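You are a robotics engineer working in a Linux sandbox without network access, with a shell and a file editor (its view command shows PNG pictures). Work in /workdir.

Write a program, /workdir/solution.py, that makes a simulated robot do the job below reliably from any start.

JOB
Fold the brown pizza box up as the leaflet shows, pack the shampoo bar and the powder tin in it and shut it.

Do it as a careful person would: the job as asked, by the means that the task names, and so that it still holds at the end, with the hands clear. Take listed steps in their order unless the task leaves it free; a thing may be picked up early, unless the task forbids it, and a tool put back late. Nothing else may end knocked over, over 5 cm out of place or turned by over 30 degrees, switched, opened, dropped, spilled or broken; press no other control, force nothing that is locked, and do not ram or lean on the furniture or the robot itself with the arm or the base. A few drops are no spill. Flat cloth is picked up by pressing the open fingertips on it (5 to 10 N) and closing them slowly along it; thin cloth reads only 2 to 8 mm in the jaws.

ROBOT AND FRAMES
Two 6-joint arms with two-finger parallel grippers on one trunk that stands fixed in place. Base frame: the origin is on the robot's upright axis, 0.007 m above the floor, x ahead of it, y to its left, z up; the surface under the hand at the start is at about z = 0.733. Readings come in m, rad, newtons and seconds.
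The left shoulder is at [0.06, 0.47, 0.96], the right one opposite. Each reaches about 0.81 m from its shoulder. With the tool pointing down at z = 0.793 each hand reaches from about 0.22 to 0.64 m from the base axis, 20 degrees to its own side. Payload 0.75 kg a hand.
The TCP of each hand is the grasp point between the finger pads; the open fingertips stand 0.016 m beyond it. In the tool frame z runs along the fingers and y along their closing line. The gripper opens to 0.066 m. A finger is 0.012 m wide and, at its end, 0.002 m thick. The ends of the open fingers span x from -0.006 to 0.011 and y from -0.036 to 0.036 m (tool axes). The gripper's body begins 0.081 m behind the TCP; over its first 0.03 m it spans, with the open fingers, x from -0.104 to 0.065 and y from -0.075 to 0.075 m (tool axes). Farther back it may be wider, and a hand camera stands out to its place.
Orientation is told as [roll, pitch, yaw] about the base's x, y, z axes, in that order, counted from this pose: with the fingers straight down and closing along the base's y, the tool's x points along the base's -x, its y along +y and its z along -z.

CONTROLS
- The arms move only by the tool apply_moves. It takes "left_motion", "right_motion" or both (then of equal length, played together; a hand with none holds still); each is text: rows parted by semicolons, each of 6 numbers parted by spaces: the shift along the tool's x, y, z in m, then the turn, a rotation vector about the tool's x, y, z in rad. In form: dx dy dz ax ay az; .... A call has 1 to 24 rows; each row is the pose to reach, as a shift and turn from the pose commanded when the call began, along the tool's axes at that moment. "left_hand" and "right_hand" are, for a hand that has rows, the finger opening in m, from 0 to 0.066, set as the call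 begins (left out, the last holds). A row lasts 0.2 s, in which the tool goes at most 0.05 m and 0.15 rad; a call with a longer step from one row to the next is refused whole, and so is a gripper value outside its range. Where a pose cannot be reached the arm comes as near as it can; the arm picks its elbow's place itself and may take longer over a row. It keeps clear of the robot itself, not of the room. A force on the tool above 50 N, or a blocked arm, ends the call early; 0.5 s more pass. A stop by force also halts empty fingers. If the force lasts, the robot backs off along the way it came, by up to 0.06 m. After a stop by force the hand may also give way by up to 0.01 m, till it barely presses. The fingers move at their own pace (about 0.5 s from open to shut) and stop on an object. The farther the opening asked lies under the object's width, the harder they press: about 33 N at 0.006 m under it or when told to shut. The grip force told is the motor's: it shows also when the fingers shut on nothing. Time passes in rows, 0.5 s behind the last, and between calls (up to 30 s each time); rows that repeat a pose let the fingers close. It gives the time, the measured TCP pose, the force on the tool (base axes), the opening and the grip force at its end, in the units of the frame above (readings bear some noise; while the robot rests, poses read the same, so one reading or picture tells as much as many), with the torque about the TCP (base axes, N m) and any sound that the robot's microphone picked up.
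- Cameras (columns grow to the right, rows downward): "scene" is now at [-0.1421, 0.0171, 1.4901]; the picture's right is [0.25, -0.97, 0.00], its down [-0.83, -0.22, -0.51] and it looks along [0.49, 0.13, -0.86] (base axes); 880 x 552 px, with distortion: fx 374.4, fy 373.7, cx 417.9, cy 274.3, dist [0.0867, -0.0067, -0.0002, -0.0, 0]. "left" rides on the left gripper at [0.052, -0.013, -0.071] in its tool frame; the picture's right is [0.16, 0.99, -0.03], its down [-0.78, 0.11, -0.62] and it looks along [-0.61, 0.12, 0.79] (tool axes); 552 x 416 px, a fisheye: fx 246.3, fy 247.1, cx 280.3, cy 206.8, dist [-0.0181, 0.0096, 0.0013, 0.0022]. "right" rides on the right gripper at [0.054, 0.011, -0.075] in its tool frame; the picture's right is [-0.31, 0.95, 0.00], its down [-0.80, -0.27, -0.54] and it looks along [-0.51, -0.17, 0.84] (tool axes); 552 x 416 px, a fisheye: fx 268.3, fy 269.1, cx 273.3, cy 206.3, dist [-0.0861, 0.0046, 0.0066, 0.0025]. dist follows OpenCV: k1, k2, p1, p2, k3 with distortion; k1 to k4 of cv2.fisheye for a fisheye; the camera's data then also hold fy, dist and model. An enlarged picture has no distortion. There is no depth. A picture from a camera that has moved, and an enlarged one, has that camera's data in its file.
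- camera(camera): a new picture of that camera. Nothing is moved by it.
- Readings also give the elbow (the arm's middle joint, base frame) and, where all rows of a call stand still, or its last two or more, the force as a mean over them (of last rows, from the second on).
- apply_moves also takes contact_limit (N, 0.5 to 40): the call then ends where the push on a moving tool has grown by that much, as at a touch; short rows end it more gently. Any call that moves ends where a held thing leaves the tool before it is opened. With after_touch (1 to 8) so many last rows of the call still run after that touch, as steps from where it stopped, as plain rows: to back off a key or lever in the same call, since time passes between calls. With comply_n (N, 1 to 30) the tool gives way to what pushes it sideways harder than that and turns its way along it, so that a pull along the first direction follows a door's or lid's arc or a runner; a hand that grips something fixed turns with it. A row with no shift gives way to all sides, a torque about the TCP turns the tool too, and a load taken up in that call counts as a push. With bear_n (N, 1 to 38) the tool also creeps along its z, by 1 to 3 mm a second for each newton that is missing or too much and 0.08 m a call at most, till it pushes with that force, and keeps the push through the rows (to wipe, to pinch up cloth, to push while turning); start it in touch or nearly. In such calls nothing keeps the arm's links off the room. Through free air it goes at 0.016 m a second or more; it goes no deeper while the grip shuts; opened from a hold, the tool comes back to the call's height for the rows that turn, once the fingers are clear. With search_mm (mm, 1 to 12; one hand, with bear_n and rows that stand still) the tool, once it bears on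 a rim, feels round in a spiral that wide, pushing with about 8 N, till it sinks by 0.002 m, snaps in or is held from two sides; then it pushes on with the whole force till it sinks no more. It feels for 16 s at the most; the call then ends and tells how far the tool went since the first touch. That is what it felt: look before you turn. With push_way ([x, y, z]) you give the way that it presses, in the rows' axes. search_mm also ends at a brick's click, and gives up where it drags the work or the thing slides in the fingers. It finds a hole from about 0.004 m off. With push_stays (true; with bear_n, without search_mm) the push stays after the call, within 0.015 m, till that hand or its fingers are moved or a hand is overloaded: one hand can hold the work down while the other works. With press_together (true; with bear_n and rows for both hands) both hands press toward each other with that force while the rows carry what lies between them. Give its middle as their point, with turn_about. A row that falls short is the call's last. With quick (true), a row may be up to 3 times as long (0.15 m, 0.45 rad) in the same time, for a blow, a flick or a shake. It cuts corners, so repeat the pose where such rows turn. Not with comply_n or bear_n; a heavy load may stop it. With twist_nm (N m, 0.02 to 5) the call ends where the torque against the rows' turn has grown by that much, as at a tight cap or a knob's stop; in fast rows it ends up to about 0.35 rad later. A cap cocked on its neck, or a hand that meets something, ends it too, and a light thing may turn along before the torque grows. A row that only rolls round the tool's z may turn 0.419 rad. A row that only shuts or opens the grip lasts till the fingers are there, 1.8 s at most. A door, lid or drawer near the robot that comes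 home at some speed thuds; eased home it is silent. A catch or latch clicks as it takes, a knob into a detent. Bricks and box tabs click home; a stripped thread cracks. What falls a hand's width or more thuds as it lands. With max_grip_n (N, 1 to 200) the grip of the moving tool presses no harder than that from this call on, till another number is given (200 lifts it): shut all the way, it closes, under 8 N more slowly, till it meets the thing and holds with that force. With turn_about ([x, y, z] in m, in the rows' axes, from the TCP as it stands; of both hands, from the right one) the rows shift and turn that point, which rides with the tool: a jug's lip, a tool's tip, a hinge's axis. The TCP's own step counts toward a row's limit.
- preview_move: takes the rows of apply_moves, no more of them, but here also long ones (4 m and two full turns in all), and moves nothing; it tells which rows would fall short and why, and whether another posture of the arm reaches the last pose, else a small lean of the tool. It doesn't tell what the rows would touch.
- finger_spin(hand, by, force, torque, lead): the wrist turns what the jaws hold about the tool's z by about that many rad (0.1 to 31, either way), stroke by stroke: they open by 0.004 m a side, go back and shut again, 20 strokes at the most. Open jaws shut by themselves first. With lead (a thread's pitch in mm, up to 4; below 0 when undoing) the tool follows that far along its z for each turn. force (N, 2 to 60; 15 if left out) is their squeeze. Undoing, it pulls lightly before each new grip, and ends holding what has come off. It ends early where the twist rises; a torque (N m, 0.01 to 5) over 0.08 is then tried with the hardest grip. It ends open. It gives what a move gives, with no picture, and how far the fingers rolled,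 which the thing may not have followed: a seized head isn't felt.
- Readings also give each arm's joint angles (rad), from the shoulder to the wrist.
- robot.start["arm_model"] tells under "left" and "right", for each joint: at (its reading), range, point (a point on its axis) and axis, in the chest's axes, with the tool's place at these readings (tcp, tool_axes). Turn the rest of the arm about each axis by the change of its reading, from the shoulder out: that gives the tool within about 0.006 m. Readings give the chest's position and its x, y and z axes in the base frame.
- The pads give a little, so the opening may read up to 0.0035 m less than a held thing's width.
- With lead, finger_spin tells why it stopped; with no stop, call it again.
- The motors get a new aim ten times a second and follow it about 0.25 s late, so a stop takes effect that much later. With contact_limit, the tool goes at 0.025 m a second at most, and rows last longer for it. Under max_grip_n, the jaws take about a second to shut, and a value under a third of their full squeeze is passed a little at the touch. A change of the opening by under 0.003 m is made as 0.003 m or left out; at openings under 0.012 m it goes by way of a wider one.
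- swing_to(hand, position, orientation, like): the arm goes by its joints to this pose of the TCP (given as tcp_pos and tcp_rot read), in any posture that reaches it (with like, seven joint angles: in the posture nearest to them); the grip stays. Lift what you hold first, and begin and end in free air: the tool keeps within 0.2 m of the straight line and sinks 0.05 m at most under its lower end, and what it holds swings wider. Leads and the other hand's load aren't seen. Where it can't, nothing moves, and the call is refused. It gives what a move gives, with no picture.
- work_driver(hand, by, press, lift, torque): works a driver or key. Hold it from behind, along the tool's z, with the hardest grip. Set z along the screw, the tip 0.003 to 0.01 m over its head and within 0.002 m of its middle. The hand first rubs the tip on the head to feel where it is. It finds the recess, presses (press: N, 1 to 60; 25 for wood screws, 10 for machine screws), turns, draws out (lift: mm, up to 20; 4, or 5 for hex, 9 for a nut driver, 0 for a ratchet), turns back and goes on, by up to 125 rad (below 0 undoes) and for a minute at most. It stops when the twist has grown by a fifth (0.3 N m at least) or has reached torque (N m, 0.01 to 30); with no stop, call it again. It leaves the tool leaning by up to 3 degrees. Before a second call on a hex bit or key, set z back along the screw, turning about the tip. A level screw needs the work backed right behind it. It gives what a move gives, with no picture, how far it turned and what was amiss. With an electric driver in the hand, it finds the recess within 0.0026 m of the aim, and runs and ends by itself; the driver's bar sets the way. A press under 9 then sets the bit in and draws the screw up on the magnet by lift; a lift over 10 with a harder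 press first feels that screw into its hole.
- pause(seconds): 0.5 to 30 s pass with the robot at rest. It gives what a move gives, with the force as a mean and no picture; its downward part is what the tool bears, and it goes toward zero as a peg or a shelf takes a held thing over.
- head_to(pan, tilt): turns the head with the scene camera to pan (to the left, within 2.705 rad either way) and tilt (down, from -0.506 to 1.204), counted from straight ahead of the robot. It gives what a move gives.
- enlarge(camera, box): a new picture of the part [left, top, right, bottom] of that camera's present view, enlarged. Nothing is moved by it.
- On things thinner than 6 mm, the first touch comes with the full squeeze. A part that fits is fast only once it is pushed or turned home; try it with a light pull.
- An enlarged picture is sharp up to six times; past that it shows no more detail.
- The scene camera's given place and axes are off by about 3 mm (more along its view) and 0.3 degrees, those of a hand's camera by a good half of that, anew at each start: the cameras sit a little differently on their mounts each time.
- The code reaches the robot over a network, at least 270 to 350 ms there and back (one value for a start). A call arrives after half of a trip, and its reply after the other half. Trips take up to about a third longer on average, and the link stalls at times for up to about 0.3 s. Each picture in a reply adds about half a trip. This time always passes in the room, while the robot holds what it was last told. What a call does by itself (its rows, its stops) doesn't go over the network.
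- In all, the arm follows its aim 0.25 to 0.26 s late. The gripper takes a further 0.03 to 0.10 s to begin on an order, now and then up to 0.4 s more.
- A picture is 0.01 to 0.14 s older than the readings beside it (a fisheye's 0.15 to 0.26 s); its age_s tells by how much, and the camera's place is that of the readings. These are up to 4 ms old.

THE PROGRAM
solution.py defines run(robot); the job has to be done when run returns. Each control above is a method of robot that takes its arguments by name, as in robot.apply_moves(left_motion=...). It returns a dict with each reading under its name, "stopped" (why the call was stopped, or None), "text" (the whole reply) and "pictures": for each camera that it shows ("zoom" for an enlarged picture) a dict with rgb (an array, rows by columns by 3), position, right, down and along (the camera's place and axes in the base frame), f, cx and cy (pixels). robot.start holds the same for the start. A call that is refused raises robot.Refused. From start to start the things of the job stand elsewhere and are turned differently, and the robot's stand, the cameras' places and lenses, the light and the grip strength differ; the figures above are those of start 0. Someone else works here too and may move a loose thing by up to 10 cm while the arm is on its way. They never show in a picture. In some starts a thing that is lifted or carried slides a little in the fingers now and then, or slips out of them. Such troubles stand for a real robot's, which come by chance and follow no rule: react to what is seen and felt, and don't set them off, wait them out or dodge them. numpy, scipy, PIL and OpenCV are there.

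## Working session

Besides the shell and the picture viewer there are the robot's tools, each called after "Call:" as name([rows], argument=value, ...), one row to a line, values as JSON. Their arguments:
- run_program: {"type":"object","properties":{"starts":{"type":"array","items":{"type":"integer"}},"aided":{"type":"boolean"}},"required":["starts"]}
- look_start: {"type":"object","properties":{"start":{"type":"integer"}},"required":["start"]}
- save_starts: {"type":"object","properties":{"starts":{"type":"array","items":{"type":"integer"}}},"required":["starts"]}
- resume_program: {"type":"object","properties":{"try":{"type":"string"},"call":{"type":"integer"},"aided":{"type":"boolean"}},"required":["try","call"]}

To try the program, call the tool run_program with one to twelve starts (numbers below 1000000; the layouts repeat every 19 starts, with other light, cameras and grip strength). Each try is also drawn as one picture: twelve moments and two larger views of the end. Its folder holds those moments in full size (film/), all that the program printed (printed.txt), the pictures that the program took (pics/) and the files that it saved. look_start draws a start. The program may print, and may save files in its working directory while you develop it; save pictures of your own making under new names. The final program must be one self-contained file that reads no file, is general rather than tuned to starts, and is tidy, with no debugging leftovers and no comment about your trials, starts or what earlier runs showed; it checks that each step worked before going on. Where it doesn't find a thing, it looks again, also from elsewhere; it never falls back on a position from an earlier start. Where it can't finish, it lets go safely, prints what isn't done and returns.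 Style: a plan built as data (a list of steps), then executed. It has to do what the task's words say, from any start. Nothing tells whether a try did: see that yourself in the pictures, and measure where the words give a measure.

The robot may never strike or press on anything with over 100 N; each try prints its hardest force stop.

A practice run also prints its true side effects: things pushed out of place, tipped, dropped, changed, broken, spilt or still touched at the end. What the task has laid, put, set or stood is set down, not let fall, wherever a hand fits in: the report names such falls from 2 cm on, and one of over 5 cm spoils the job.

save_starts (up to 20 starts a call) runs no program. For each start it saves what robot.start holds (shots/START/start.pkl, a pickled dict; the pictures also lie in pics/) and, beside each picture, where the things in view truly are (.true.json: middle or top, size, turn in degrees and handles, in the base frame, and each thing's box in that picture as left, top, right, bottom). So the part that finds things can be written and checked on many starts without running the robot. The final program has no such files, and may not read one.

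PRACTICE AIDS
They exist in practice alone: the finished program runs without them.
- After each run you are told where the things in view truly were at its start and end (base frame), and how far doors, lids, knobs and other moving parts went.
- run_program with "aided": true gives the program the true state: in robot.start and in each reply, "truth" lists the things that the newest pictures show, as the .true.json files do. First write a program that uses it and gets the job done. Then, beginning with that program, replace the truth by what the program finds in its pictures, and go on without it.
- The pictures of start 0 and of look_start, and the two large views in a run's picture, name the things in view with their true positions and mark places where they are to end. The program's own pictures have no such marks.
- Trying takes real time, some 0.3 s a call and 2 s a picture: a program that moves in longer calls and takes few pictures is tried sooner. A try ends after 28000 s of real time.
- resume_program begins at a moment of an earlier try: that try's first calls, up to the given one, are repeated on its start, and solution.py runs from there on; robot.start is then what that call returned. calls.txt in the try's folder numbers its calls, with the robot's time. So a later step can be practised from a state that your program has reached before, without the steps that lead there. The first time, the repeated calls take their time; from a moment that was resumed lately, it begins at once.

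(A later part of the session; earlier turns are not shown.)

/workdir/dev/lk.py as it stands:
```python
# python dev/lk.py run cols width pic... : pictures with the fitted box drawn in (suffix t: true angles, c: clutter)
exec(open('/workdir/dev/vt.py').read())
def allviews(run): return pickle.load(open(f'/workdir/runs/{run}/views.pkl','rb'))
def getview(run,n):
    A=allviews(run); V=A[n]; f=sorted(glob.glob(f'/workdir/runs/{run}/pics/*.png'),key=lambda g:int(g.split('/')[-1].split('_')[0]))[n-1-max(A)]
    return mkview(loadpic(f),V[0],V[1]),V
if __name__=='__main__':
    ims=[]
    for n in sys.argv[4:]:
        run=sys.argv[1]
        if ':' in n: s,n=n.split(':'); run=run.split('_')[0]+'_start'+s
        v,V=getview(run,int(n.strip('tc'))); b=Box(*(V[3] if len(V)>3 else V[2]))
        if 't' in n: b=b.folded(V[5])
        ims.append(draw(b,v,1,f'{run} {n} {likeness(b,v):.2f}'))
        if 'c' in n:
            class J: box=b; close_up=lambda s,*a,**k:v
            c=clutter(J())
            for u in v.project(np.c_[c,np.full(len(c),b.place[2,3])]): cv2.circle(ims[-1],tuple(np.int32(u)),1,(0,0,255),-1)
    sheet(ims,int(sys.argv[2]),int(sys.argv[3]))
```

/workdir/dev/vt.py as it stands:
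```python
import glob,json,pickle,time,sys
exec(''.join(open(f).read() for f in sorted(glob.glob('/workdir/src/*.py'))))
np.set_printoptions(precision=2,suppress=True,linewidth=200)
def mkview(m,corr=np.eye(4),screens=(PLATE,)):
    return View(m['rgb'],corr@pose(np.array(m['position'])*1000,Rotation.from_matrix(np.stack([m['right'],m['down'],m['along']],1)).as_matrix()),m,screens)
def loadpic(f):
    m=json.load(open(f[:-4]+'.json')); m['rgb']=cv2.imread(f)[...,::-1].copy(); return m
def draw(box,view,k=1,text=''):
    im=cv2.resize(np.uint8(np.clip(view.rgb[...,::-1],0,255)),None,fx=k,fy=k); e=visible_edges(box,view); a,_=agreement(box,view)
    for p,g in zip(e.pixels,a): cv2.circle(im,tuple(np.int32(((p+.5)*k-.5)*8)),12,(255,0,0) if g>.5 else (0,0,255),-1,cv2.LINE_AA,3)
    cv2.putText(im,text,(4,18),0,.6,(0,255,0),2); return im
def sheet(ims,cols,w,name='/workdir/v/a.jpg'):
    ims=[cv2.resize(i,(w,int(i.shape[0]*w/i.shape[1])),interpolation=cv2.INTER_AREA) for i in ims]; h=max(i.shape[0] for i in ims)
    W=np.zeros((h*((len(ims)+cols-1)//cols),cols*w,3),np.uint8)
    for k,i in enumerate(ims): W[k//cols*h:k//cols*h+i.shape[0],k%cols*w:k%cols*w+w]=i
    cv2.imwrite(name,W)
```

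```bash
cd /workdir && grep -m1 -B4 -A5 "passed its" runs/054_start8/log.txt | sed 's/ r\[[^]]*\]//' | cut -c1-150; grep "^m12[01]" runs/054_start16/log.txt | cut -c1-140; for s in 0 1 3 6 8 16 23; do grep -A12 "^S.*drag" runs/054_start$s/log.txt | grep "^L" | head -1|cut -c1-50; done; n=$(grep -A3 "^S.*drag" runs/054_start3/log.txt | grep -o "pic[0-9]*" | head -1 | tr -d pic); sed -i 's/class J: box=b; close_up=lambda s,\*a,\*\*k:v/class J: box=b; close_up_around=lambda s,*a,**k:v; level=lambda s,h:b.place[2,3]/' dev/lk.py; python dev/lk.py 054_start3 2 760 $((n+1))c 0:92t
```

```text
m188 raise_side:6/pry:11 r [-101.3 0.8 10.6] e[1.8 0.8 -1.4] w55.4 F[-4 -2 2]
m189 raise_side:6/pry:12 r [-99.8 1.3 3.7] e[3.3 1.3 0.7] w55.4 F[-2 0 2]
m190 raise_side:6/pry:13 r [-101.9 0 1.9] e[1.1 0 -1.1] w55.4 F[0 1 10]
m191 raise_side:6/pry:14 r [-84.8 3.4 3.9] e[2 3.4 0.9] w32.3 F[-5 -1 14] ns=40 box[433 -175 743 -155]
m192 raise_side:6/pry:25 r [-84.2 3.2 2 ] e[20.8 3.2 -2.5] w49.3 F[2 1 0] ns=32 box[438 -173 743 -155] STOP stopped in row 2 (right hand): the force o
m193 let_go:4 l [180.2 672.1 273.2] e[4 2.7 -5.2] w65.9 F[0 1 0]
m194 let_go:4 r [-82.8 2.7 2 ] e[1.4 -0.5 -0 ] w65.9 F[0 2 1] box[444 -171 743 -156]
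m195 let_go:6 r [-84.4 3.9 68.5] e[0 0.6 1.5] w65.9 F[0 0 -4]
m196 let_go:7/travel:17 r [-85 3.4 132 ] e[-0.6 0.1 2 ] w65.9 F[0 -1 -4]
m197 let_go:8/park:3 r [-240.5 -236.1 276.9] e[0.2 3.3 -1.5] w65.9 F[-4 0 -3]
m120 raise_side:6/pry:12 r [104.3 -1.2 3.3] e[2.2 -1.2 0.3] r[0.3 -0.4 -0.1] w52.4 F[1 1 3]
m121 raise_side:6/pry:13 r [104.1 -1.4 3.1] e[2.1 -1.4 0.1] r[0.3 -0.4 -0.2] w52.0 F[3 1 11]
L66 pic23 err[7.  1.3 0.5]  like 0.92 cpu0.1
L64 pic23 err[2.3 3.3 0.3]  like 0.95 cpu0.1
L68 pic23 err[0.4 1.3 0.2]  like 0.95 cpu0.1
L64 pic23 err[-0.6 -2.  -0.4]  like 0.99 cpu0.1
L64 pic23 err[-2.1  3.2 -0.8]  like 0.98 cpu0.1
L66 pic23 err[3.1 3.5 0.6]  like 0.98 cpu0.1
L67 pic23 err[-2.1 -1.4 -0.3]  like 0.98 cpu0.1
```

View /workdir/v/a.jpg

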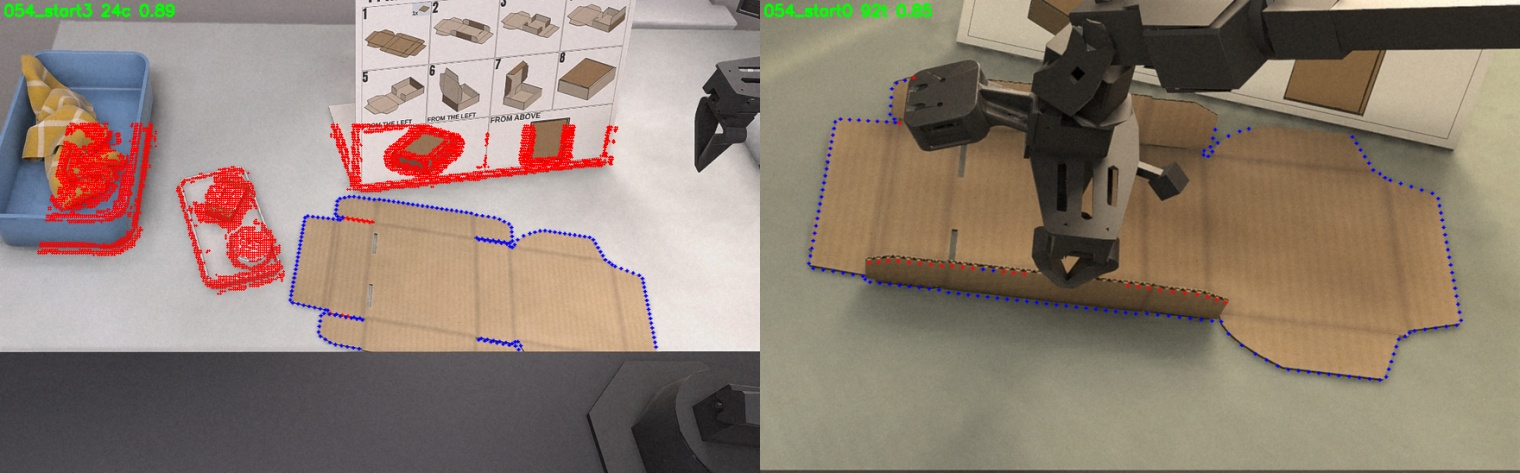

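```bash
cd /workdir && ls && wc -l src/*.py && cat src/10_geometry.py src/20_robot.py
```

```text
dev
dry.sh
ed.py
geo.py
lg.sh
mk.py
mk.sh
mont.py
pics
rect.py
runs
shots
show.sh
sm.sh
solution.py
src
start0
tab.py
v
  122 src/10_geometry.py
  242 src/20_robot.py
  118 src/30_box.py
  193 src/40_vision.py
   81 src/45_goods_vision.py
  198 src/50_job.py
  486 src/60_fold.py
  139 src/70_pack.py
   91 src/90_plan.py
 1670 total
"""Folds the pizza box, packs the shampoo bar and the powder tin in it and shuts it.

Lengths are in mm, forces in N and angles in degrees; only the arms' joint angles are in rad.
A pose is a 4 x 4 matrix. The job is the list PLAN at the end, which run() works through.
"""
import copy
import itertools
import re
from collections import namedtuple

import cv2
import numpy as np
from scipy.ndimage import map_coordinates
from scipy.optimize import least_squares
from scipy.signal import fftconvolve
from scipy.spatial import cKDTree
from scipy.spatial.transform import Rotation


class Trouble(Exception):
    """The step in hand cannot go on as planned."""


# ------------------------------------------------------------------------------------ geometry

X, Y, Z = np.eye(3)


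def sin(angle):
    return np.sin(np.radians(angle))


def cos(angle):
    return np.cos(np.radians(angle))


def unit(vector):
    return vector / np.maximum(np.linalg.norm(vector, axis=-1, keepdims=True), 1e-9)


def heading(vector):
    return np.degrees(np.arctan2(vector[1], vector[0]))


def turn(vector):
    """The rotation matrix of a rotation vector."""
    return cv2.Rodrigues(np.radians(np.asarray(vector, float)))[0]


def turn_of(axes):
    """The rotation vector of a rotation matrix or a pose."""
    return Rotation.from_matrix(axes[:3, :3]).as_rotvec(degrees=True)


def pose(point=(0, 0, 0), axes=np.eye(3)):
    result = np.eye(4)
    result[:3, :3], result[:3, 3] = axes, point
    return result


def inverse(place):
    return pose(-place[:3, :3].T @ place[:3, 3], place[:3, :3].T)


def carry(place, points):
    """Points given in a pose's own axes, in the axes that the pose is given in."""
    return np.asarray(points, float) @ place[:3, :3].T + place[:3, 3]


def swung(point, vector):
    """The motion that turns things about a point."""
    return pose(point, turn(vector)) @ pose(-np.asarray(point, float))


def shifted(place, by):
    return pose(by) @ place


def with_axes(place, other):
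    return pose(place[:3, 3], other[:3, :3])


def nudge(numbers):
    """The pose of three shifts and a rotation vector."""
    return pose(numbers[:3], turn(numbers[3:6]))


def difference(start, end):
    """The shift and rotation vector from one pose to another, in the axes of the first."""
    change = inverse(start) @ end
    return np.r_[change[:3, 3], turn_of(change)]


def subdivided(paths, stride, swivel, least=1):
    """Paths of equal length, cut into steps that are short enough in all of them."""
    result = [[] for _ in paths]
    for index in range(len(paths[0]) - 1):
        changes = np.array([difference(path[index], path[index + 1]) for path in paths])
        sizes = np.linalg.norm(changes.reshape(-1, 2, 3), axis=2) / (stride, swivel)
        count = max(least, int(np.ceil(sizes.max())))
        for rows, path, change in zip(result, paths, changes):
            rows += [path[index] @ nudge(change * k / count) for k in range(1, count + 1)]
    return result


def upright(toward_x, toward_y, spin):
    """Axes of a hand whose body leans toward +x and +y; at spin 0 it closes along y."""
    return turn(-toward_y * X) @ turn(toward_x * Y) @ turn(spin * Z) @ np.diag([-1., 1, -1])


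def leaning(azimuth, lean, spin=0):
    """Axes of a hand whose body leans toward an azimuth; at spin 0 its camera is underneath."""
    return turn(azimuth * Z) @ upright(lean, 0, spin + 180)


def pointing(along, closing):
    """Axes of a hand from the way of its fingers and their closing line."""
    along = unit(np.asarray(along, float))
    closing = unit(closing - along * np.dot(closing, along))
    return np.stack([np.cross(closing, along), closing, along], axis=1)


# --------------------------------------------------------------------------------------- robot

UPPER_ARM, FOREARM, ELBOW_SKEW = 305.85, 300.0, 0.196
TCP_TO_TIP = pose((3, 0, 16))
WRIST_TO_TIP = np.array([3, 0, 215.7])
JOINT_LOW = np.array([-3.05, -1.81, 0.035, -3.05, -1.83, -3.05])
JOINT_HIGH = np.array([3.05, 1.22, 3.1, 3.05, 2.19, 3.05])
JOINT_LAG = np.array([5.4, 12.5, 6.5, 2, 1.3, 6]) / 1000
JOINT_SAG = np.array([0, 9, -4, 0, 6, 0]) / 1000
JOINT_STIFFNESS = np.array([43, 265, 227, 78, 37, 10.4]) * 1000
WIDE_OPEN, FULL_SQUEEZE = 66, 200
ROWS_PER_CALL, ROW_STRIDE, ROW_SWIVEL = 24, 46, 8.2
HAND_BODY = (((-36, -78, -128), (30, 78, -97)), ((35, -26, -104), (63, 26, -76)),
             ((-107, -22, -166), (-43, 22, -121)), ((-36, -40, -216), (30, 40, -128)))
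FINGER_LEVELS = (0, 5, 10, 16, 22, 29, 36, 44, 53, 97)
NO_PUSH = np.zeros(3)

Stroke = namedtuple('Stroke', 'arm path push', defaults=[None])


def hand_blocks(opening):
    """Low and high corners of blocks that fill a hand's shape, in the fingertips' axes."""
    blocks = list(HAND_BODY)
    for start, end in zip(FINGER_LEVELS, FINGER_LEVELS[1:]):
        half, thick = (np.interp(end, (0, 53, 97), sizes) for sizes in ((5.5, 24, 28), (3, 24, 27)))
        for inner in (opening / 2, -opening / 2 - thick):
            blocks.append(((-half, inner, -end), (half, inner + thick, -start)))
    return np.array(blocks, float).swapaxes(0, 1)


class Arm:
    """One arm. Its poses are those of the point between the fingertips."""

    def __init__(self, link, name):
        self.link, self.name = link, name
        self.sense = 1 if name == 'right' else -1
        self.shoulder = np.array([60, -470 * self.sense, 960.])
        self.offsets, self.mount, self.drop = np.zeros(6), np.eye(4), 0
        self.lead, self.push = np.zeros(6), NO_PUSH
        self.command = self.aim = self.first_reading = self.reading
        self.wanted = self.joints_for(self.aim)

    def told(self, key):
        return np.array(self.link.reply[f'{self.name}_{key}'], float)

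    @property
    def reading(self):
        axes = Rotation.from_euler('xyz', self.told('tcp_rot')).as_matrix() @ upright(0, 0, 0)
        return pose(self.told('tcp_pos') * 1000, axes) @ TCP_TO_TIP

    @property
    def tip(self):
        """Where the fingertips truly are."""
        return shifted(self.pose_at(self.joints_for(self.reading) + self.offsets), -self.drop * Z)

    @property
    def miss(self):
        return self.tip[:3, 3] - self.aim[:3, 3]

    @property
    def opening(self):
        return float(self.told('gripper_width')) * 1000

    def chain(self, joints):
        """Each joint's axis and a point on it, and the pose of the fingertips."""
        angles = np.degrees(joints + (0, ELBOW_SKEW, -ELBOW_SKEW, 0, 0, 0))
        ways = (self.sense * Z, Y, Y, self.sense * Z, Y, self.sense * Z)
        axes, point, lines = np.eye(3), self.shoulder, []
        for angle, way, length in zip(angles, ways, (0, UPPER_ARM, FOREARM, 0, 0, 0)):
            lines.append((axes @ way, point))
            axes = axes @ turn(angle * way)
            point = point + length * axes[:, 2]
        return np.array(lines), pose(point + axes @ WRIST_TO_TIP, axes)

    def pose_at(self, joints):
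        return self.chain(joints)[1]

    def screens(self):
        """Poses and corners of blocks that cover the hand and the arm's two links."""
        lines = self.chain(self.joints_for(self.tip))[0]
        links = [(pose(start, pointing(end - start, lines[1, 0])),
                  np.array([[(-half, -half, -half)], [(half, half, FOREARM + half)]]))
                 for start, end, half in zip(lines[1:3, 1], lines[2:4, 1], (62, 40))]
        return [(self.tip, hand_blocks(self.opening) + [[[-3]], [[3]]]), *links]

    def stretch(self, place):
        """How far a pose takes the wrist from the shoulder."""
        return np.linalg.norm(carry(place, -WRIST_TO_TIP) - self.shoulder)

    def drawn_in(self, place):
        """A pose, brought toward the shoulder on its own level if it lies beyond reach."""
        wrist = carry(place, -WRIST_TO_TIP) - self.shoulder
        excess = np.hypot(*wrist[:2]) - np.sqrt((UPPER_ARM + FOREARM - 4) ** 2 - wrist[2] ** 2)
        return shifted(place, -max(excess, 0) * unit(wrist * (1, 1, 0)))

    def joints_for(self, place):
        wrist = carry(place, -WRIST_TO_TIP) - self.shoulder
        straightness = (wrist @ wrist - UPPER_ARM ** 2 - FOREARM ** 2) / (2 * UPPER_ARM * FOREARM)
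        bend = np.arccos(np.clip(straightness, -1, 1))
        waist = np.arctan2(wrist[1], wrist[0])
        upper = (np.arctan2(np.hypot(*wrist[:2]), wrist[2])
                 - np.arctan2(FOREARM * np.sin(bend), UPPER_ARM + FOREARM * np.cos(bend)))
        hand = (turn(np.degrees(waist) * Z) @ turn(np.degrees(upper + bend) * Y)).T @ place[:3, :3]
        return np.array([self.sense * waist, upper - ELBOW_SKEW, bend + ELBOW_SKEW,
                         self.sense * np.arctan2(hand[1, 2], hand[0, 2]),
                         np.arccos(np.clip(hand[2, 2], -1, 1)),
                         self.sense * np.arctan2(hand[2, 1], -hand[2, 0])])

    def leeway(self, place):
        """Least angle (rad) by which a pose stays off the joints' ends and a straight arm."""
        joints = self.joints_for(place)
        return min(*(joints - JOINT_LOW), *(JOINT_HIGH - joints),
                   joints[2] - ELBOW_SKEW - 0.1, joints[4] - 0.05)

    def roomiest(self, choices, points):
        """Of some axes, the first that leave the joints room at all the points, else the best."""
        return max(choices, key=lambda axes: min(0.25, *(self.leeway(pose(point, axes))
                                                         for point in points)))

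    def orders_for(self, path, push):
        """What to command so that the soft joints follow a path and end pushing as asked."""
        push = self.push if push is None else np.asarray(push, float)
        orders = []
        for place, force in zip(path, np.linspace(self.push, push, len(path) + 1)[1:]):
            joints = self.joints_for(shifted(place, self.drop * Z))
            lines = self.chain(joints)[0]
            joints += np.cross(lines[:, 0], place[:3, 3] - lines[:, 1]) @ force / JOINT_STIFFNESS
            self.lead = np.clip(self.lead + 4 * (joints - self.wanted), -JOINT_LAG, JOINT_LAG)
            self.wanted = joints
            orders.append(self.pose_at(joints - self.offsets - JOINT_SAG + self.lead))
        self.aim, self.push = path[-1], push
        return orders

    def row_for(self, order):
        change = difference(*(place @ inverse(TCP_TO_TIP) for place in (self.command, order)))
        return ' '.join(f'{number:.6f}' for number in (*change[:3] / 1000, *np.radians(change[3:])))

    def move(self, *path, push=None, grip=None, squeeze=FULL_SQUEEZE, **pace):
        """Goes through the poses in straight lines; with none it stays and works the grip."""
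        options = {} if grip is None else {f'{self.name}_hand': min(grip, WIDE_OPEN) / 1000,
                                           'max_grip_n': squeeze}
        self.link.play(Stroke(self, path or [self.aim], push), options=options, **pace)

    def travel(self, *path, grip=None):
        """Goes through free air, rolling the hand the way round that its wrist allows."""
        route, path = [], list(map(self.drawn_in, path))
        for start, end in zip((self.aim, *path), path):
            rolls = self.joints_for(start)[5], self.joints_for(end)[5]
            tilt = unit(np.cross(start[:3, 2], end[:3, 2])) * np.degrees(
                np.arccos(np.clip(start[:3, 2] @ end[:3, 2], -1, 1)))
            way = end[:3, 3] - start[:3, 3]
            count = 1 + int(max(np.linalg.norm(way) / 35, np.linalg.norm(tilt) / 5,
                                abs(rolls[1] - rolls[0]) / 0.11))
            for share in np.arange(1, count) / count:
                joints = self.joints_for(pose(start[:3, 3] + share * way,
                                              turn(share * tilt) @ start[:3, :3]))
                joints[5] = np.interp(share, (0, 1), rolls)
                joints[1:3] += np.array([-0.5, 1]) * max(0, 0.35 - joints[2])
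                route.append(self.pose_at(joints))
            route.append(end)
        self.move(*route, push=NO_PUSH, grip=grip, stride=42, swivel=7.8)

    def settle(self):
        """Comes at the aim with every joint from a known side, to tell what is truly commanded."""
        aim = self.aim
        aside = self.pose_at(self.joints_for(aim) - 2.5 * JOINT_LAG * (1, 1, -1, 1, 1, 1))
        self.move(aside, aside, aim, aim, aim)
        self.command = self.pose_at(self.joints_for(self.reading) - JOINT_SAG + self.lead)

    def give_way(self):
        self.aim, self.push = self.tip, NO_PUSH

    def gauge(self):
        """Learns its error in height from a touch on something that lies exactly at the aim."""
        self.drop = np.clip(self.drop + self.miss[2], -4, 4)

    def hop(self, target, level, grip=None):
        """Rises to a height, crosses over and comes down to a pose in free air."""
        above = [shifted(place, (level - place[2, 3]) * Z)
                 for place in (self.aim, target) if place[2, 3] < level - 1]
        self.travel(*above, target, grip=grip)
        self.settle()

    def park(self):
        rest = pose((300, -500 * self.sense, 1020), upright(0, 0, 0))
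        if not np.allclose(self.aim, rest):
            self.travel(rest)


class Link:
    """The robot's controls: both arms, moved alone or together, and the cameras."""

    def __init__(self, robot):
        self.robot, self.reply = robot, robot.start
        self.left, self.right = Arm(self, 'left'), Arm(self, 'right')
        self.clicks = 0

    def call(self, control, **arguments):
        try:
            reply = getattr(self.robot, control)(**arguments)
        except self.robot.Refused as refusal:
            raise Trouble(f'{control} was refused: {refusal}') from refusal
        self.reply = {**self.reply, **reply}
        self.clicks += str(reply.get('heard')).count('click')
        return reply

    def play(self, *strokes, options=None, stride=30, swivel=5.7, rows=1):
        """Plays the strokes together, with at least so many rows from one pose to the next."""
        arms = [stroke.arm for stroke in strokes]
        paths = subdivided([[stroke.arm.aim, *stroke.path] for stroke in strokes],
                           stride, swivel, rows)
        for arm, path in zip(arms, paths):
            if max(map(arm.stretch, path)) > UPPER_ARM + FOREARM + 1:
                raise Trouble(f'the work is out of reach of the {arm.name} hand')
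        orders = [stroke.arm.orders_for(path, stroke.push) for stroke, path in zip(strokes, paths)]
        while orders[0]:
            orders = subdivided([[arm.command, *rest] for arm, rest in zip(arms, orders)],
                                ROW_STRIDE, ROW_SWIVEL)
            done = self.send(arms, [rest[:ROWS_PER_CALL] for rest in orders], options or {})
            orders = [rest[done:] for rest in orders]
        for arm in arms:
            if np.linalg.norm(arm.miss) > 25:
                arm.give_way()
                raise Trouble(f'the {arm.name} hand did not get where it was sent')

    def send(self, arms, orders, options):
        """One call of apply_moves. Returns how many of its rows were done."""
        motions = {f'{arm.name}_motion': '; '.join(map(arm.row_for, rows))
                   for arm, rows in zip(arms, orders)}
        stopped = self.call('apply_moves', **motions, **options)['stopped']
        for arm, rows in zip(arms, orders):
            arm.command = arm.reading if stopped else rows[-1]
        if not stopped:
            return len(orders[0])
        row = re.search(r'row (\d+)', stopped)
        if row and 'left the tool' in stopped:
            return int(row[1]) - 1
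        for arm in arms:
            arm.give_way()
        raise Trouble(stopped)
```

```bash
cd /workdir && cat src/60_fold.py
```

```text
# ------------------------------------------------------------------------------ room to work in
# A stand is where on the bench the box is best worked on: its x, y and heading, how much of a
# departure from each matters alike, and how far the work reaches toward the box's own +y.

Stand = namedtuple('Stand', 'best tolerance front')
FLAT_STAND = Stand((395, -185, 3), (10, 45, 9), 220)
EAR_STAND = Stand((360, -185, 3), (10, 45, 7), 220)
ROLLING_STAND = Stand((370, -175, 3), (15, 25, 7), 110)
PACKING_STAND = Stand((368, -45, 3), (10, 38, 6), 104)


def off_box(job, view, points):
    """Those of some points on one level that belong neither to the box nor to the robot."""
    outline = view.onto_level(job.box.edge_points(slice(None), EDGE_POINT), points[:, 2].mean())
    return points[(cKDTree(outline).query(points)[0] > 14) & view.shows(points - 14 * X)
                  & np.isinf(job.box.first_hit(view.eye, points))]


def clutter(job):
    """Points (x, y) on the outlines of all else that is on the bench, and of the bench itself."""
    middle, reach = np.array([440, -180, job.level(0)]), np.array([201, 480])
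    view = job.close_up_around(middle, reach)
    points = off_box(job, view, outlines(view, middle, reach, 0, 3))
    return points[cKDTree(points).query_ball_point(points, 25, return_length=True) > 20, :2]


def stand_place(job, stand):
    """The pose nearest to a stand at which the box and the hands keep clear of the clutter."""
    room = half_planes(np.array([(-135, stand.front), (125, stand.front), (160, stand.front - 60),
                                 (160, -340), (-60, -340), (-135, -130)]))
    trials = []
    for steps in itertools.product(np.arange(-1.5, 2.1, 0.5), np.arange(-5, 1.1, 0.25),
                                   np.arange(-2.5, 2.6, 0.5)):
        x, y, angle = stand.best + np.multiply(stand.tolerance, steps)
        place = pose((x, y, job.box.place[2, 3]), turn(angle * Z))
        depths = (room[2] - (job.clutter - (x, y)) @ place[:2, :2] @ room[:2]).min(axis=1)
        trials.append(((depths.max(initial=0) / 5) ** 2 + np.dot(steps, steps), place))
    return min(trials, key=lambda trial: trial[0])[1]


def pin(job, arm, point, axes, force, opening=WIDE_OPEN):
    """Holds the box down by setting both fingertips on one of its points."""
    place = job.box.at(point, axes)
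    if arm.push.any() and np.linalg.norm(difference(arm.aim, place)[:3]) < 6:
        return
    unpin(job, arm)
    arm.hop(shifted(place, 25 * Z), job.level(OVER_WALLS), opening)
    place = job.look().at(point, axes)
    arm.move(shifted(place, 25 * Z), shifted(place, 8 * Z), place, stride=8)
    arm.move(push=-force * Z, rows=4)
    if point[2] == CARD:
        arm.gauge()
        arm.move()


def unpin(job, arm):
    if arm.push.any():
        arm.move(push=NO_PUSH, rows=3)
        arm.move(shifted(arm.aim, 6 * Z), job.lifted(arm.aim), stride=15, rows=2)


def clear_view(job):
    for arm in job.arms:
        unpin(job, arm)
        if arm.aim[2, 3] < job.level(230):
            arm.travel(job.lifted(arm.aim, 230))
        arm.park()


def choose_goal(job, stand):
    job.right.park()
    job.look()
    job.clutter = clutter(job)
    job.goal = stand_place(job, stand)


def drag_blank(job):
    """Drags the flat blank toward its first stand under two fingertips."""
    choose_goal(job, FLAT_STAND)
    pin(job, job.right, (0, -50, CARD), upright(0, 0, 90), 9)
    job.right.move(job.goal @ inverse(job.box.place) @ job.right.aim, stride=8, swivel=1.7)
    job.box = job.box.moved(job.goal)
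    unpin(job, job.right)


def take_wall(job, grasp, flare=(0, 0, 0)):
    """The right hand grips a wall from above, whose top may lean out by twice the flare."""
    arm, wide = job.right, shifted(grasp, flare)
    arm.hop(job.lifted(job.box.place @ wide, 68), job.level(OVER_WALLS), 50)
    place = job.look().place
    arm.move(job.lifted(place @ wide, 68), place @ wide, stride=15)
    arm.move(place @ grasp, grip=0, rows=5)


def leave_wall(job):
    job.right.move(grip=44, push=NO_PUSH, rows=3)
    job.right.move(job.lifted(job.right.aim))


def slide_blank(job, stand):
    """Slides the blank to a stand by its raised far side."""
    grasp = pose((HALF_WIDTH, -40, 12), upright(0, 0, 90))
    choose_goal(job, stand)
    if not at_goal(job):
        take_wall(job, grasp, 8 * X)
        job.right.move(job.goal @ grasp, stride=10, swivel=2)
        job.box = job.box.moved(job.goal)
        leave_wall(job)


def at_goal(job, shift=9, angle=3.5):
    miss = difference(job.goal, job.look().place)
    return np.linalg.norm(miss[:2]) < shift and abs(miss[5]) < angle


# ------------------------------------------------------------------------------ sides and ears

def astride(box, panel, out, height, lean, opening):
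    """The pose of jaws across a crease of the flat box, from the place of their inner fingertip.

    That tip is `out` beyond the crease; the hand leans outward by `lean`.
    """
    point, axis = CREASES[panel]
    outward, tilt = np.cross(Z, axis), turn(-lean * axis)
    inner = outward * (point @ outward + out) + height * Z
    return box.at(inner + tilt @ outward * opening / 2, tilt @ upright(0, 0, 90 * abs(axis[1])))


def pry(job, panel, lean):
    """Bends a lying side a little further up; tells whether the jaws have shut on its faces.

    One fingertip pins the card just inside the crease while the other bites the free edge and
    rocks upward. The crease keeps some of the bend.
    """
    arm, box, angle = job.right, job.box, job.box.angles[panel]
    bite, force, rock = ((16, 26, 25) if angle < 4 else (12, 16, 45) if angle < 20 else
                         (10, 10, 45) if angle < 30 else (16, 8, 45))
    span = 4 + WALL * cos(angle)
    wide = np.clip(span + 10, 30, WIDE_OPEN)
    arm.move(astride(box, panel, -6, 12, lean, wide), grip=wide, rows=2)
    arm.move(astride(box, panel, -6, CARD, lean, wide), stride=3)
    arm.move(push=-force * Z, rows=3)
    arm.move(astride(box, panel, -6, CARD, lean, span + 2 if angle < 30 else span / 2),
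             grip=0, squeeze=bite, rows=6)
    if arm.opening > max(span - 12, 12):
        span, leans = arm.opening, np.linspace(lean, min(lean, 3) - rock, 24)
        arm.move(*(astride(box, panel, -4, CARD, lean, span) for lean in leans))
        lean = leans[-1] + 9
    if arm.opening < 12 and angle > 20:
        return True
    wide = min(span + 10, WIDE_OPEN)
    if arm.opening < 12:
        arm.move(shifted(arm.aim, 4 * Z), push=NO_PUSH, rows=3)
    arm.move(astride(box, panel, -4, CARD + 1.5, lean, wide), grip=wide, push=NO_PUSH, rows=4)
    arm.move(astride(box, panel, -4, 15, 0, wide), rows=4)
    return False


def raise_side(job, side):
    """Pries a side off the table until it can be gripped, and bends it past upright."""
    arm, panel = job.right, f'{side} side'
    arm.hop(astride(job.box, panel, -6, 60, 0, 60), job.level(OVER_WALLS), WIDE_OPEN)
    for lean in 2 * (4, 5.2, 2.8, 6, 2):
        flat = job.look({panel: (0, 110)}).angles[panel] < 4
        if pry(job, panel, lean if flat else 0):
            break
    else:
        raise Trouble('it does not come off the table')
    job.expect({panel: 90})
    box = job.look({panel: (0, 120)})
    arm.move(astride(box, panel, -1.5, 4, 0, CARD), push=-5 * Z, grip=0, rows=4)
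    arm.move(astride(box, panel, -3, 4, -48, CARD), swivel=3)
    arm.move(astride(box, panel, -1.5, 5, 5, CARD), push=NO_PUSH, swivel=4.5)
    arm.move(astride(box, panel, -15, 8, 0, 44), grip=44, rows=3)
    arm.move(job.lifted(arm.aim))
    job.expect({panel: 70})


def crease_side(job, side):
    """Bends a side so far over the base that it springs back to upright."""
    arm, panel, inside = job.right, f'{side} side', 38
    arm.hop(astride(job.box, panel, -33, 70, 0, WIDE_OPEN), job.level(OVER_WALLS), WIDE_OPEN)
    box = job.look()
    arm.move(*(astride(box, panel, -33, height, 0, WIDE_OPEN) for height in (70, 12)), stride=15)
    arm.move(astride(box, panel, -inside, CARD, -3, WIDE_OPEN), push=-20 * Z, rows=5)
    for angle in np.linspace(78, 141, 7):
        lean = np.interp(angle, (76, 97, 138), (3, 16, 47))
        out, up = turn((angle - lean) * Z)[:2, :2] @ (WALL, -1.5) + turn(-lean * Z)[:2, :2] @ (
            inside, -1.5)
        opening = max(out - 0.087 * up,
                      (inside * sin(angle) + 1.5 * cos(angle) + 1.5) / sin(angle - lean))
        arm.move(astride(box, panel, -inside, CARD, -lean, opening), grip=opening - 2.5, rows=3)
    arm.move(astride(box, panel, -inside, CARD, -45, WIDE_OPEN), grip=WIDE_OPEN, rows=4)
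    arm.move(astride(box, panel, -inside, CARD, -15, WIDE_OPEN), push=-3 * Z)
    arm.move(*(astride(box, panel, -33, height, 0, WIDE_OPEN) for height in (12, OVER_WALLS)),
             push=NO_PUSH)
    job.expect({panel: 90})


def hold_blank(job, across):
    """The left hand holds the blank down by its front edge, to one side of the middle."""
    point = (24 if across > 0 else -40, 164, CARD)
    azimuths = heading(job.box.way(Y)) + np.array([0, -8, 8, -16, 16])
    axes = job.left.roomiest([leaning(azimuth, 40) for azimuth in azimuths],
                             carry(job.box.place, [point]))
    pin(job, job.left, point, job.box.place[:3, :3].T @ axes, 20, 56)


def fold_ear(job, side, end):
    """Grips an ear from above and turns it so far in that it springs back to a right angle.

    Where the wrist cannot roll far enough, the jaws start askew and close as the ear comes round.
    """
    arm, panel, across, along = job.right, f'{side} {end} ear', SIDES[side], ENDS[end]

    def grasp(angle, height=28):
        outward = np.array([-across * sin(angle), along * cos(angle), 0])
        spin = heading(outward) + (0 if (side, end) == ('near', 'back') else 180)
        return job.box.at((across * HALF_WIDTH, along * EAR_CREASE, height) + 42 * outward,
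                          upright(0, 0, spin))

    start = job.box.angles[panel]
    square = next(angle for angle in start + np.arange(0, 180, 3)
                  if min(arm.leeway(grasp(angle + by)) for by in range(0, 70, 5)) > 0.03)
    arm.travel(with_axes(job.box.at((0, -30, OVER_WALLS)), arm.aim))
    hold_blank(job, -across)
    arm.travel(with_axes(arm.aim, grasp(square)))
    arm.hop(with_axes(grasp(start, 64), arm.aim), job.level(64), WIDE_OPEN if square > start else 44)
    job.look()
    top = job.overbend(panel, 155)
    arm.move(*(with_axes(grasp(start, height), arm.aim) for height in (64, 34)), stride=15)
    for angle in np.arange(start + 12, square, 12):
        arm.move(with_axes(grasp(angle, 34), arm.aim), grip=10 + (square - angle) / 2, rows=2)
    arm.move(grasp(square))
    arm.move(grip=0, squeeze=12, rows=6)
    arm.move(*map(grasp, np.linspace(square, top, 24)), swivel=7.5)
    arm.move(*map(grasp, np.linspace(top, 92, 11)), swivel=7.5)
    arm.move(grip=30, rows=3)
    arm.move(grasp(100, 64))
    job.expect({panel: 85})


# ------------------------------------------------------------------------ front and back walls

def on_inner_wall(wall, roll, reach):
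    """A point on the outside of the inner wall, near its near end and `reach` from its crease."""
    frame = Box(np.eye(4)).folded({'front wall': wall, 'roll': roll}).frames()['inner wall']
    return carry(frame, (-50, ROLL_CREASE + reach, -CARD / 2))


def roll_front(job):
    """The right hand tips the blank by its near side; the left gets under the front wall."""
    left, right, opening = job.left, job.right, 34
    grasp = pose((-HALF_WIDTH, -15, 14), upright(0, -22, -90))
    goal = stand_place(job, ROLLING_STAND)
    axes = left.roomiest([leaning(azimuth, 42, 90) for azimuth in (90, 82, 75, 100, 110)],
                         np.linspace(carry(job.box.place, (-50, 180, 10)),
                                     carry(goal, (-50, 30, 60)), 8))

    def scoop(point, place=None):
        place = job.box.place if place is None else place
        return pose(carry(place, point) - axes[:, 1] * opening / 2, axes)

    unpin(job, left)
    take_wall(job, grasp, -6 * X)
    left.hop(scoop((-50, 200, 40)), job.level(OVER_WALLS), opening)
    start = job.look().place
    held = right.aim
    right.move(shifted(held, 14 * Z), rows=3)
    left.move(scoop((-50, 194, 40)), scoop((-50, 192, 8)))
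    left.move(scoop((-50, 188, 1.5)), rows=3)
    left.move(scoop((-50, 164, 1.5)), stride=5)
    job.link.play(Stroke(left, [scoop(on_inner_wall(15, 8, 32))]), Stroke(right, [held], -4 * Z),
                  stride=6)
    left.move(*(scoop(on_inner_wall(*stage)) for stage in ((28, 10, 30), (45, 10, 26))), stride=8)
    places = [start @ nudge(difference(start, goal) * share) for share in (0.4, 0.75, 1)]
    job.link.play(Stroke(left, [scoop(on_inner_wall(wall, 10, 26), place)
                                for wall, place in zip((58, 70, 82), places)]),
                  Stroke(right, [place @ inverse(start) @ held for place in places]),
                  stride=7, swivel=1.7)
    job.box = job.box.moved(goal).folded({'front wall': 80, 'roll': 10, 'near side': 90})
    box = job.look({'front wall': (0, 92), 'roll': (0, 30)})
    if box.angles['front wall'] < 50:
        raise Trouble('the finger did not get under the front edge')
    for roll in (14, 30, 45):
        left.move(scoop(on_inner_wall(90, roll, 28)), stride=5,
                  push=box.way((0, -cos(2 * roll), -sin(2 * roll))) * min(3, roll / 9))
    left.move(pose(carry(box.place, (-50, 44, 54)), axes), grip=0, push=-2 * Z, rows=3)
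    left.move(box.at((-55, 44, 53), leaning(122, 38)), push=-3 * Z)
    left.move(shifted(left.aim, -7 * Z), rows=4)
    job.expect({'front wall': 90, 'roll': 53, 'far front ear': 90, 'near front ear': 90,
                'far side': 90})


def lock_front(job):
    """The right hand squeezes the rolled wall together and presses its tabs into their slots."""
    left, right = job.left, job.right

    def clamp(y, height):
        return job.box.at((45, y, height), upright(10, 0, 0))

    leave_wall(job)
    right.hop(job.box.at((45, 10, OVER_WALLS), upright(10, -10, 0)), job.level(OVER_WALLS), 40)
    job.look({'roll': (35, 70)})
    right.move(clamp(65, 72))
    right.move(clamp(65, 30), stride=7)
    left.move(shifted(left.aim, 30 * Z), push=NO_PUSH, stride=10)
    left.travel(shifted(left.aim, (-40, 120, 40)))
    left.park()
    right.move(clamp(66, 16), grip=30, rows=4)
    right.move(clamp(66, 7), push=-3 * Z, rows=4)
    right.move(clamp(70, 7), grip=0, push=NO_PUSH, rows=4)
    right.move(clamp(72, 8), grip=0, rows=4)
    job.expect({'roll': 90})
    for _ in range(3):
        right.move(clamp(73, 26), grip=16, push=NO_PUSH, rows=3)
        right.move(grip=0, squeeze=10, rows=5)
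        right.move(clamp(73, 16), push=-12 * Z, rows=6)
        if job.link.clicks >= 2:
            break
    leave_wall(job)


def raise_back_wall(job):
    """Holding the front wall, moves the box to its last stand and tips it up onto its back wall."""
    arm, grasp = job.right, pose((0, 73, 18), upright(0, 0, 0))
    take_wall(job, grasp)
    goal = stand_place(job, PACKING_STAND)
    arm.move(goal @ grasp, stride=10, swivel=2)
    tipped = [goal @ swung((0, -HALF_LENGTH, CARD / 2), angle * X) @ grasp
              for angle in np.linspace(0, 93, 24)]
    arm.move(*tipped, push=-4 * Z)
    arm.move(*tipped[::-1], push=NO_PUSH)
    job.box = job.box.moved(goal).folded({'back wall': 33, 'lid': 3})
    leave_wall(job)
    clear_view(job)


# -------------------------------------------------------------------------------------- the lid

def brace(job):
    """The left hand holds the box down by the top of its front wall."""
    if not job.left.push.any():
        pin(job, job.left, (0, 66, 51), upright(0, 50, -90), 18)


def behind_lid(job, target, opening):
    """Brings the right hand round the raised lid to a pose behind it."""
    arm, box = job.right, job.box
    if carry(inverse(box.place), arm.aim[:3, 3])[1] > -140 or arm.aim[2, 3] > job.level(250):
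        arm.travel(job.lifted(arm.aim, 250), box.at((-40, -320, 250), upright(0, -40, 0)))
    edge = carry(inverse(box.place) @ box.frames()['lid'], (0, FLAP_CREASE - 45, 0))[1] - 35
    ends = [shifted(place, box.way(Y) * min(0, edge - carry(inverse(box.place), place[:3, 3])[1]))
            for place in (arm.aim, target)]
    arm.travel(*ends, target, grip=opening)
    arm.settle()


def fold_lid_panel(job, panel, point, slant, lifts):
    """Grips a wing or the flap by its faces and bends it over, with the lid at the given lifts."""
    arm, back = job.right, np.array([sin(slant), -cos(slant), 0])

    def grasp(lift, angle, short=0):
        frame = job.box.folded({'back wall': lift, panel: angle}).frames()[panel]
        return frame @ pose(np.r_[point, 0] + short * back, pointing(-back, Z))

    def sweep(start, end, count):
        arm.move(*(grasp(*stage) for stage in np.linspace(start, end, count)), swivel=7.5)

    brace(job)
    rest, start = job.box.angles['back wall'], job.box.angles[panel]
    low = max(rest, 38)
    behind_lid(job, with_axes(grasp(rest, start, 55), grasp(low, start)), 50)
    rest = job.look().angles['back wall']
    arm.move(*(with_axes(grasp(rest, start, short), grasp(low, start)) for short in (55, 0)),
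             stride=15)
    arm.move(grasp(low, start), grip=0, squeeze=15, rows=7)
    sweep((low, start), (lifts[0] or low, start), 10)
    sweep((lifts[0] or low, start), (lifts[1], 119), 22)
    sweep((lifts[1], 119), (rest + 3, 61), 14)
    arm.move(grip=34, rows=3)
    arm.move(grasp(rest + 3, 61, 60 if panel == 'flap' else 110))
    job.expect({panel: 59})


def crease_wing(job, side):
    """Takes a half-raised wing from edge to edge and bends it until it stays at a right angle."""
    arm, panel, outward = job.right, f'{side} wing', SIDES[side] * X

    def grasp(lift, angle, short=0):
        frame = job.box.folded({'back wall': lift, panel: angle}).frames()[panel]
        return frame @ pose(96 * outward + (0, -215 - short, 1.5),
                            pointing((0, cos(19), sin(19)), outward))

    def sweep(start, end, count):
        arm.move(*(grasp(*stage) for stage in np.linspace(start, end, count)))

    brace(job)
    rest, start = job.box.angles['back wall'], job.box.angles[panel]
    behind_lid(job, with_axes(grasp(rest, start, 105), grasp(max(rest, 42), start)), WIDE_OPEN)
    rest = job.look().angles['back wall']
    top = job.overbend(panel, 162)
    arm.move(*(with_axes(grasp(rest, start, short), arm.aim) for short in (105, 0)), stride=15)
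    arm.move(grasp(rest + 8, start), grip=50, rows=3)
    arm.move(grip=0, squeeze=12, rows=6)
    if not 34 < arm.opening < 47:
        raise Trouble('the wing is not between the fingers')
    sweep((rest + 8, start), (70, start), 6)
    sweep((70, start), (70, top), 24)
    sweep((70, top), (rest + 8, 95), 20)
    arm.move(grip=WIDE_OPEN, rows=3)
    arm.move(grasp(rest + 4, 95, 110))
    job.expect({panel: 90})


def lid_frames(box, swing, flap=0):
    """The panels' frames with the lid swung by an angle from lying flat: 180 is shut."""
    wall = min(swing, 90)
    return box.folded({'back wall': wall, 'lid': swing - wall, 'flap': flap}).frames()


def crease_lid(job):
    """Pushes the lid over from behind, after which it stands about upright."""
    arm = job.right

    def push(swing, short=0):
        off = CARD / 2 + np.interp(swing, (60, 100, 180), (5, 3, 1)) + short
        point = carry(lid_frames(job.box, swing)['lid'], (0, LID_CREASE - 95, -off))
        return pose(point, job.box.way(upright(0, -np.interp(swing, (50, 180), (80, 10)), 90)))

    brace(job)
    start = job.box.angles['back wall'] + job.box.angles['lid']
    behind_lid(job, push(start, 14), 60)
    job.look()
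    arm.move(*map(push, np.linspace(start - 2, 152, 24)))
    arm.move(*map(push, np.linspace(152, 70, 17)))
    job.expect({'back wall': 48, 'lid': 28})


def shut_lid(job):
    """The right hand brings back wall and lid over; the left tucks the flap in and presses."""
    left, right = job.left, job.right

    def straddle(swing, short=0):
        behind = job.box.at((0, -80, 35))[:3, 3]
        line = carry(lid_frames(job.box, swing)['lid'],
                     np.linspace((0, LID_CREASE - 20, -2.5), (0, LID_CREASE - 70, -2.5), 200))
        on_lid = line[np.abs(np.linalg.norm(line - behind, axis=1) - 60).argmin()]
        axes = pointing(np.cross(on_lid - behind, job.box.way(X)), on_lid - behind)
        return pose((behind + on_lid) / 2 - short * job.box.way(Y), axes)

    def front(y, height):
        return job.box.at((0, y, height), upright(0, 55, -90))

    def tuck(swing, flap):
        point = carry(lid_frames(job.box, swing, flap)['flap'], (0, FLAP_CREASE - 20, -3.5))
        return with_axes(pose(point), front(0, 0))

    brace(job)
    right.travel(straddle(125, 80), grip=60)
    right.settle()
    job.look()
    right.move(straddle(125, 50), *map(straddle, np.linspace(125, 155, 8)), stride=8)
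    left.move(push=NO_PUSH, rows=3)
    left.move(front(80, 58), front(120, 65), front(115, 120))
    job.expect({'back wall': 88, 'lid': 62})
    box = job.look({'lid': (50, 72), 'flap': (35, 80)})
    left.move(tuck(155, 25))
    left.move(*(tuck(155, flap) for flap in np.linspace(25, 108, 10)), push=box.way((0, -2.5, -1)))
    swings = np.linspace(155, 169, 10)
    job.link.play(Stroke(left, [tuck(swing, 108) for swing in swings]),
                  Stroke(right, [straddle(swing) for swing in swings], box.way((0, 3, -2))))
    left.move(front(90, 68), push=NO_PUSH, stride=6)
    right.move(push=-2 * Z)
    left.move(front(90, 100), front(50, 92))
    left.move(front(52, 54), stride=6)
    left.move(push=-8 * Z, rows=4)
    right.move(right.aim @ pose(-60 * Z), push=NO_PUSH)
    job.link.call('pause', seconds=10)
    left.move(push=NO_PUSH, rows=3)
    left.move(front(55, 130), stride=8)
    for arm in job.arms:
        arm.park()
    job.expect({crease: 90 for crease in job.box.angles if crease})
```

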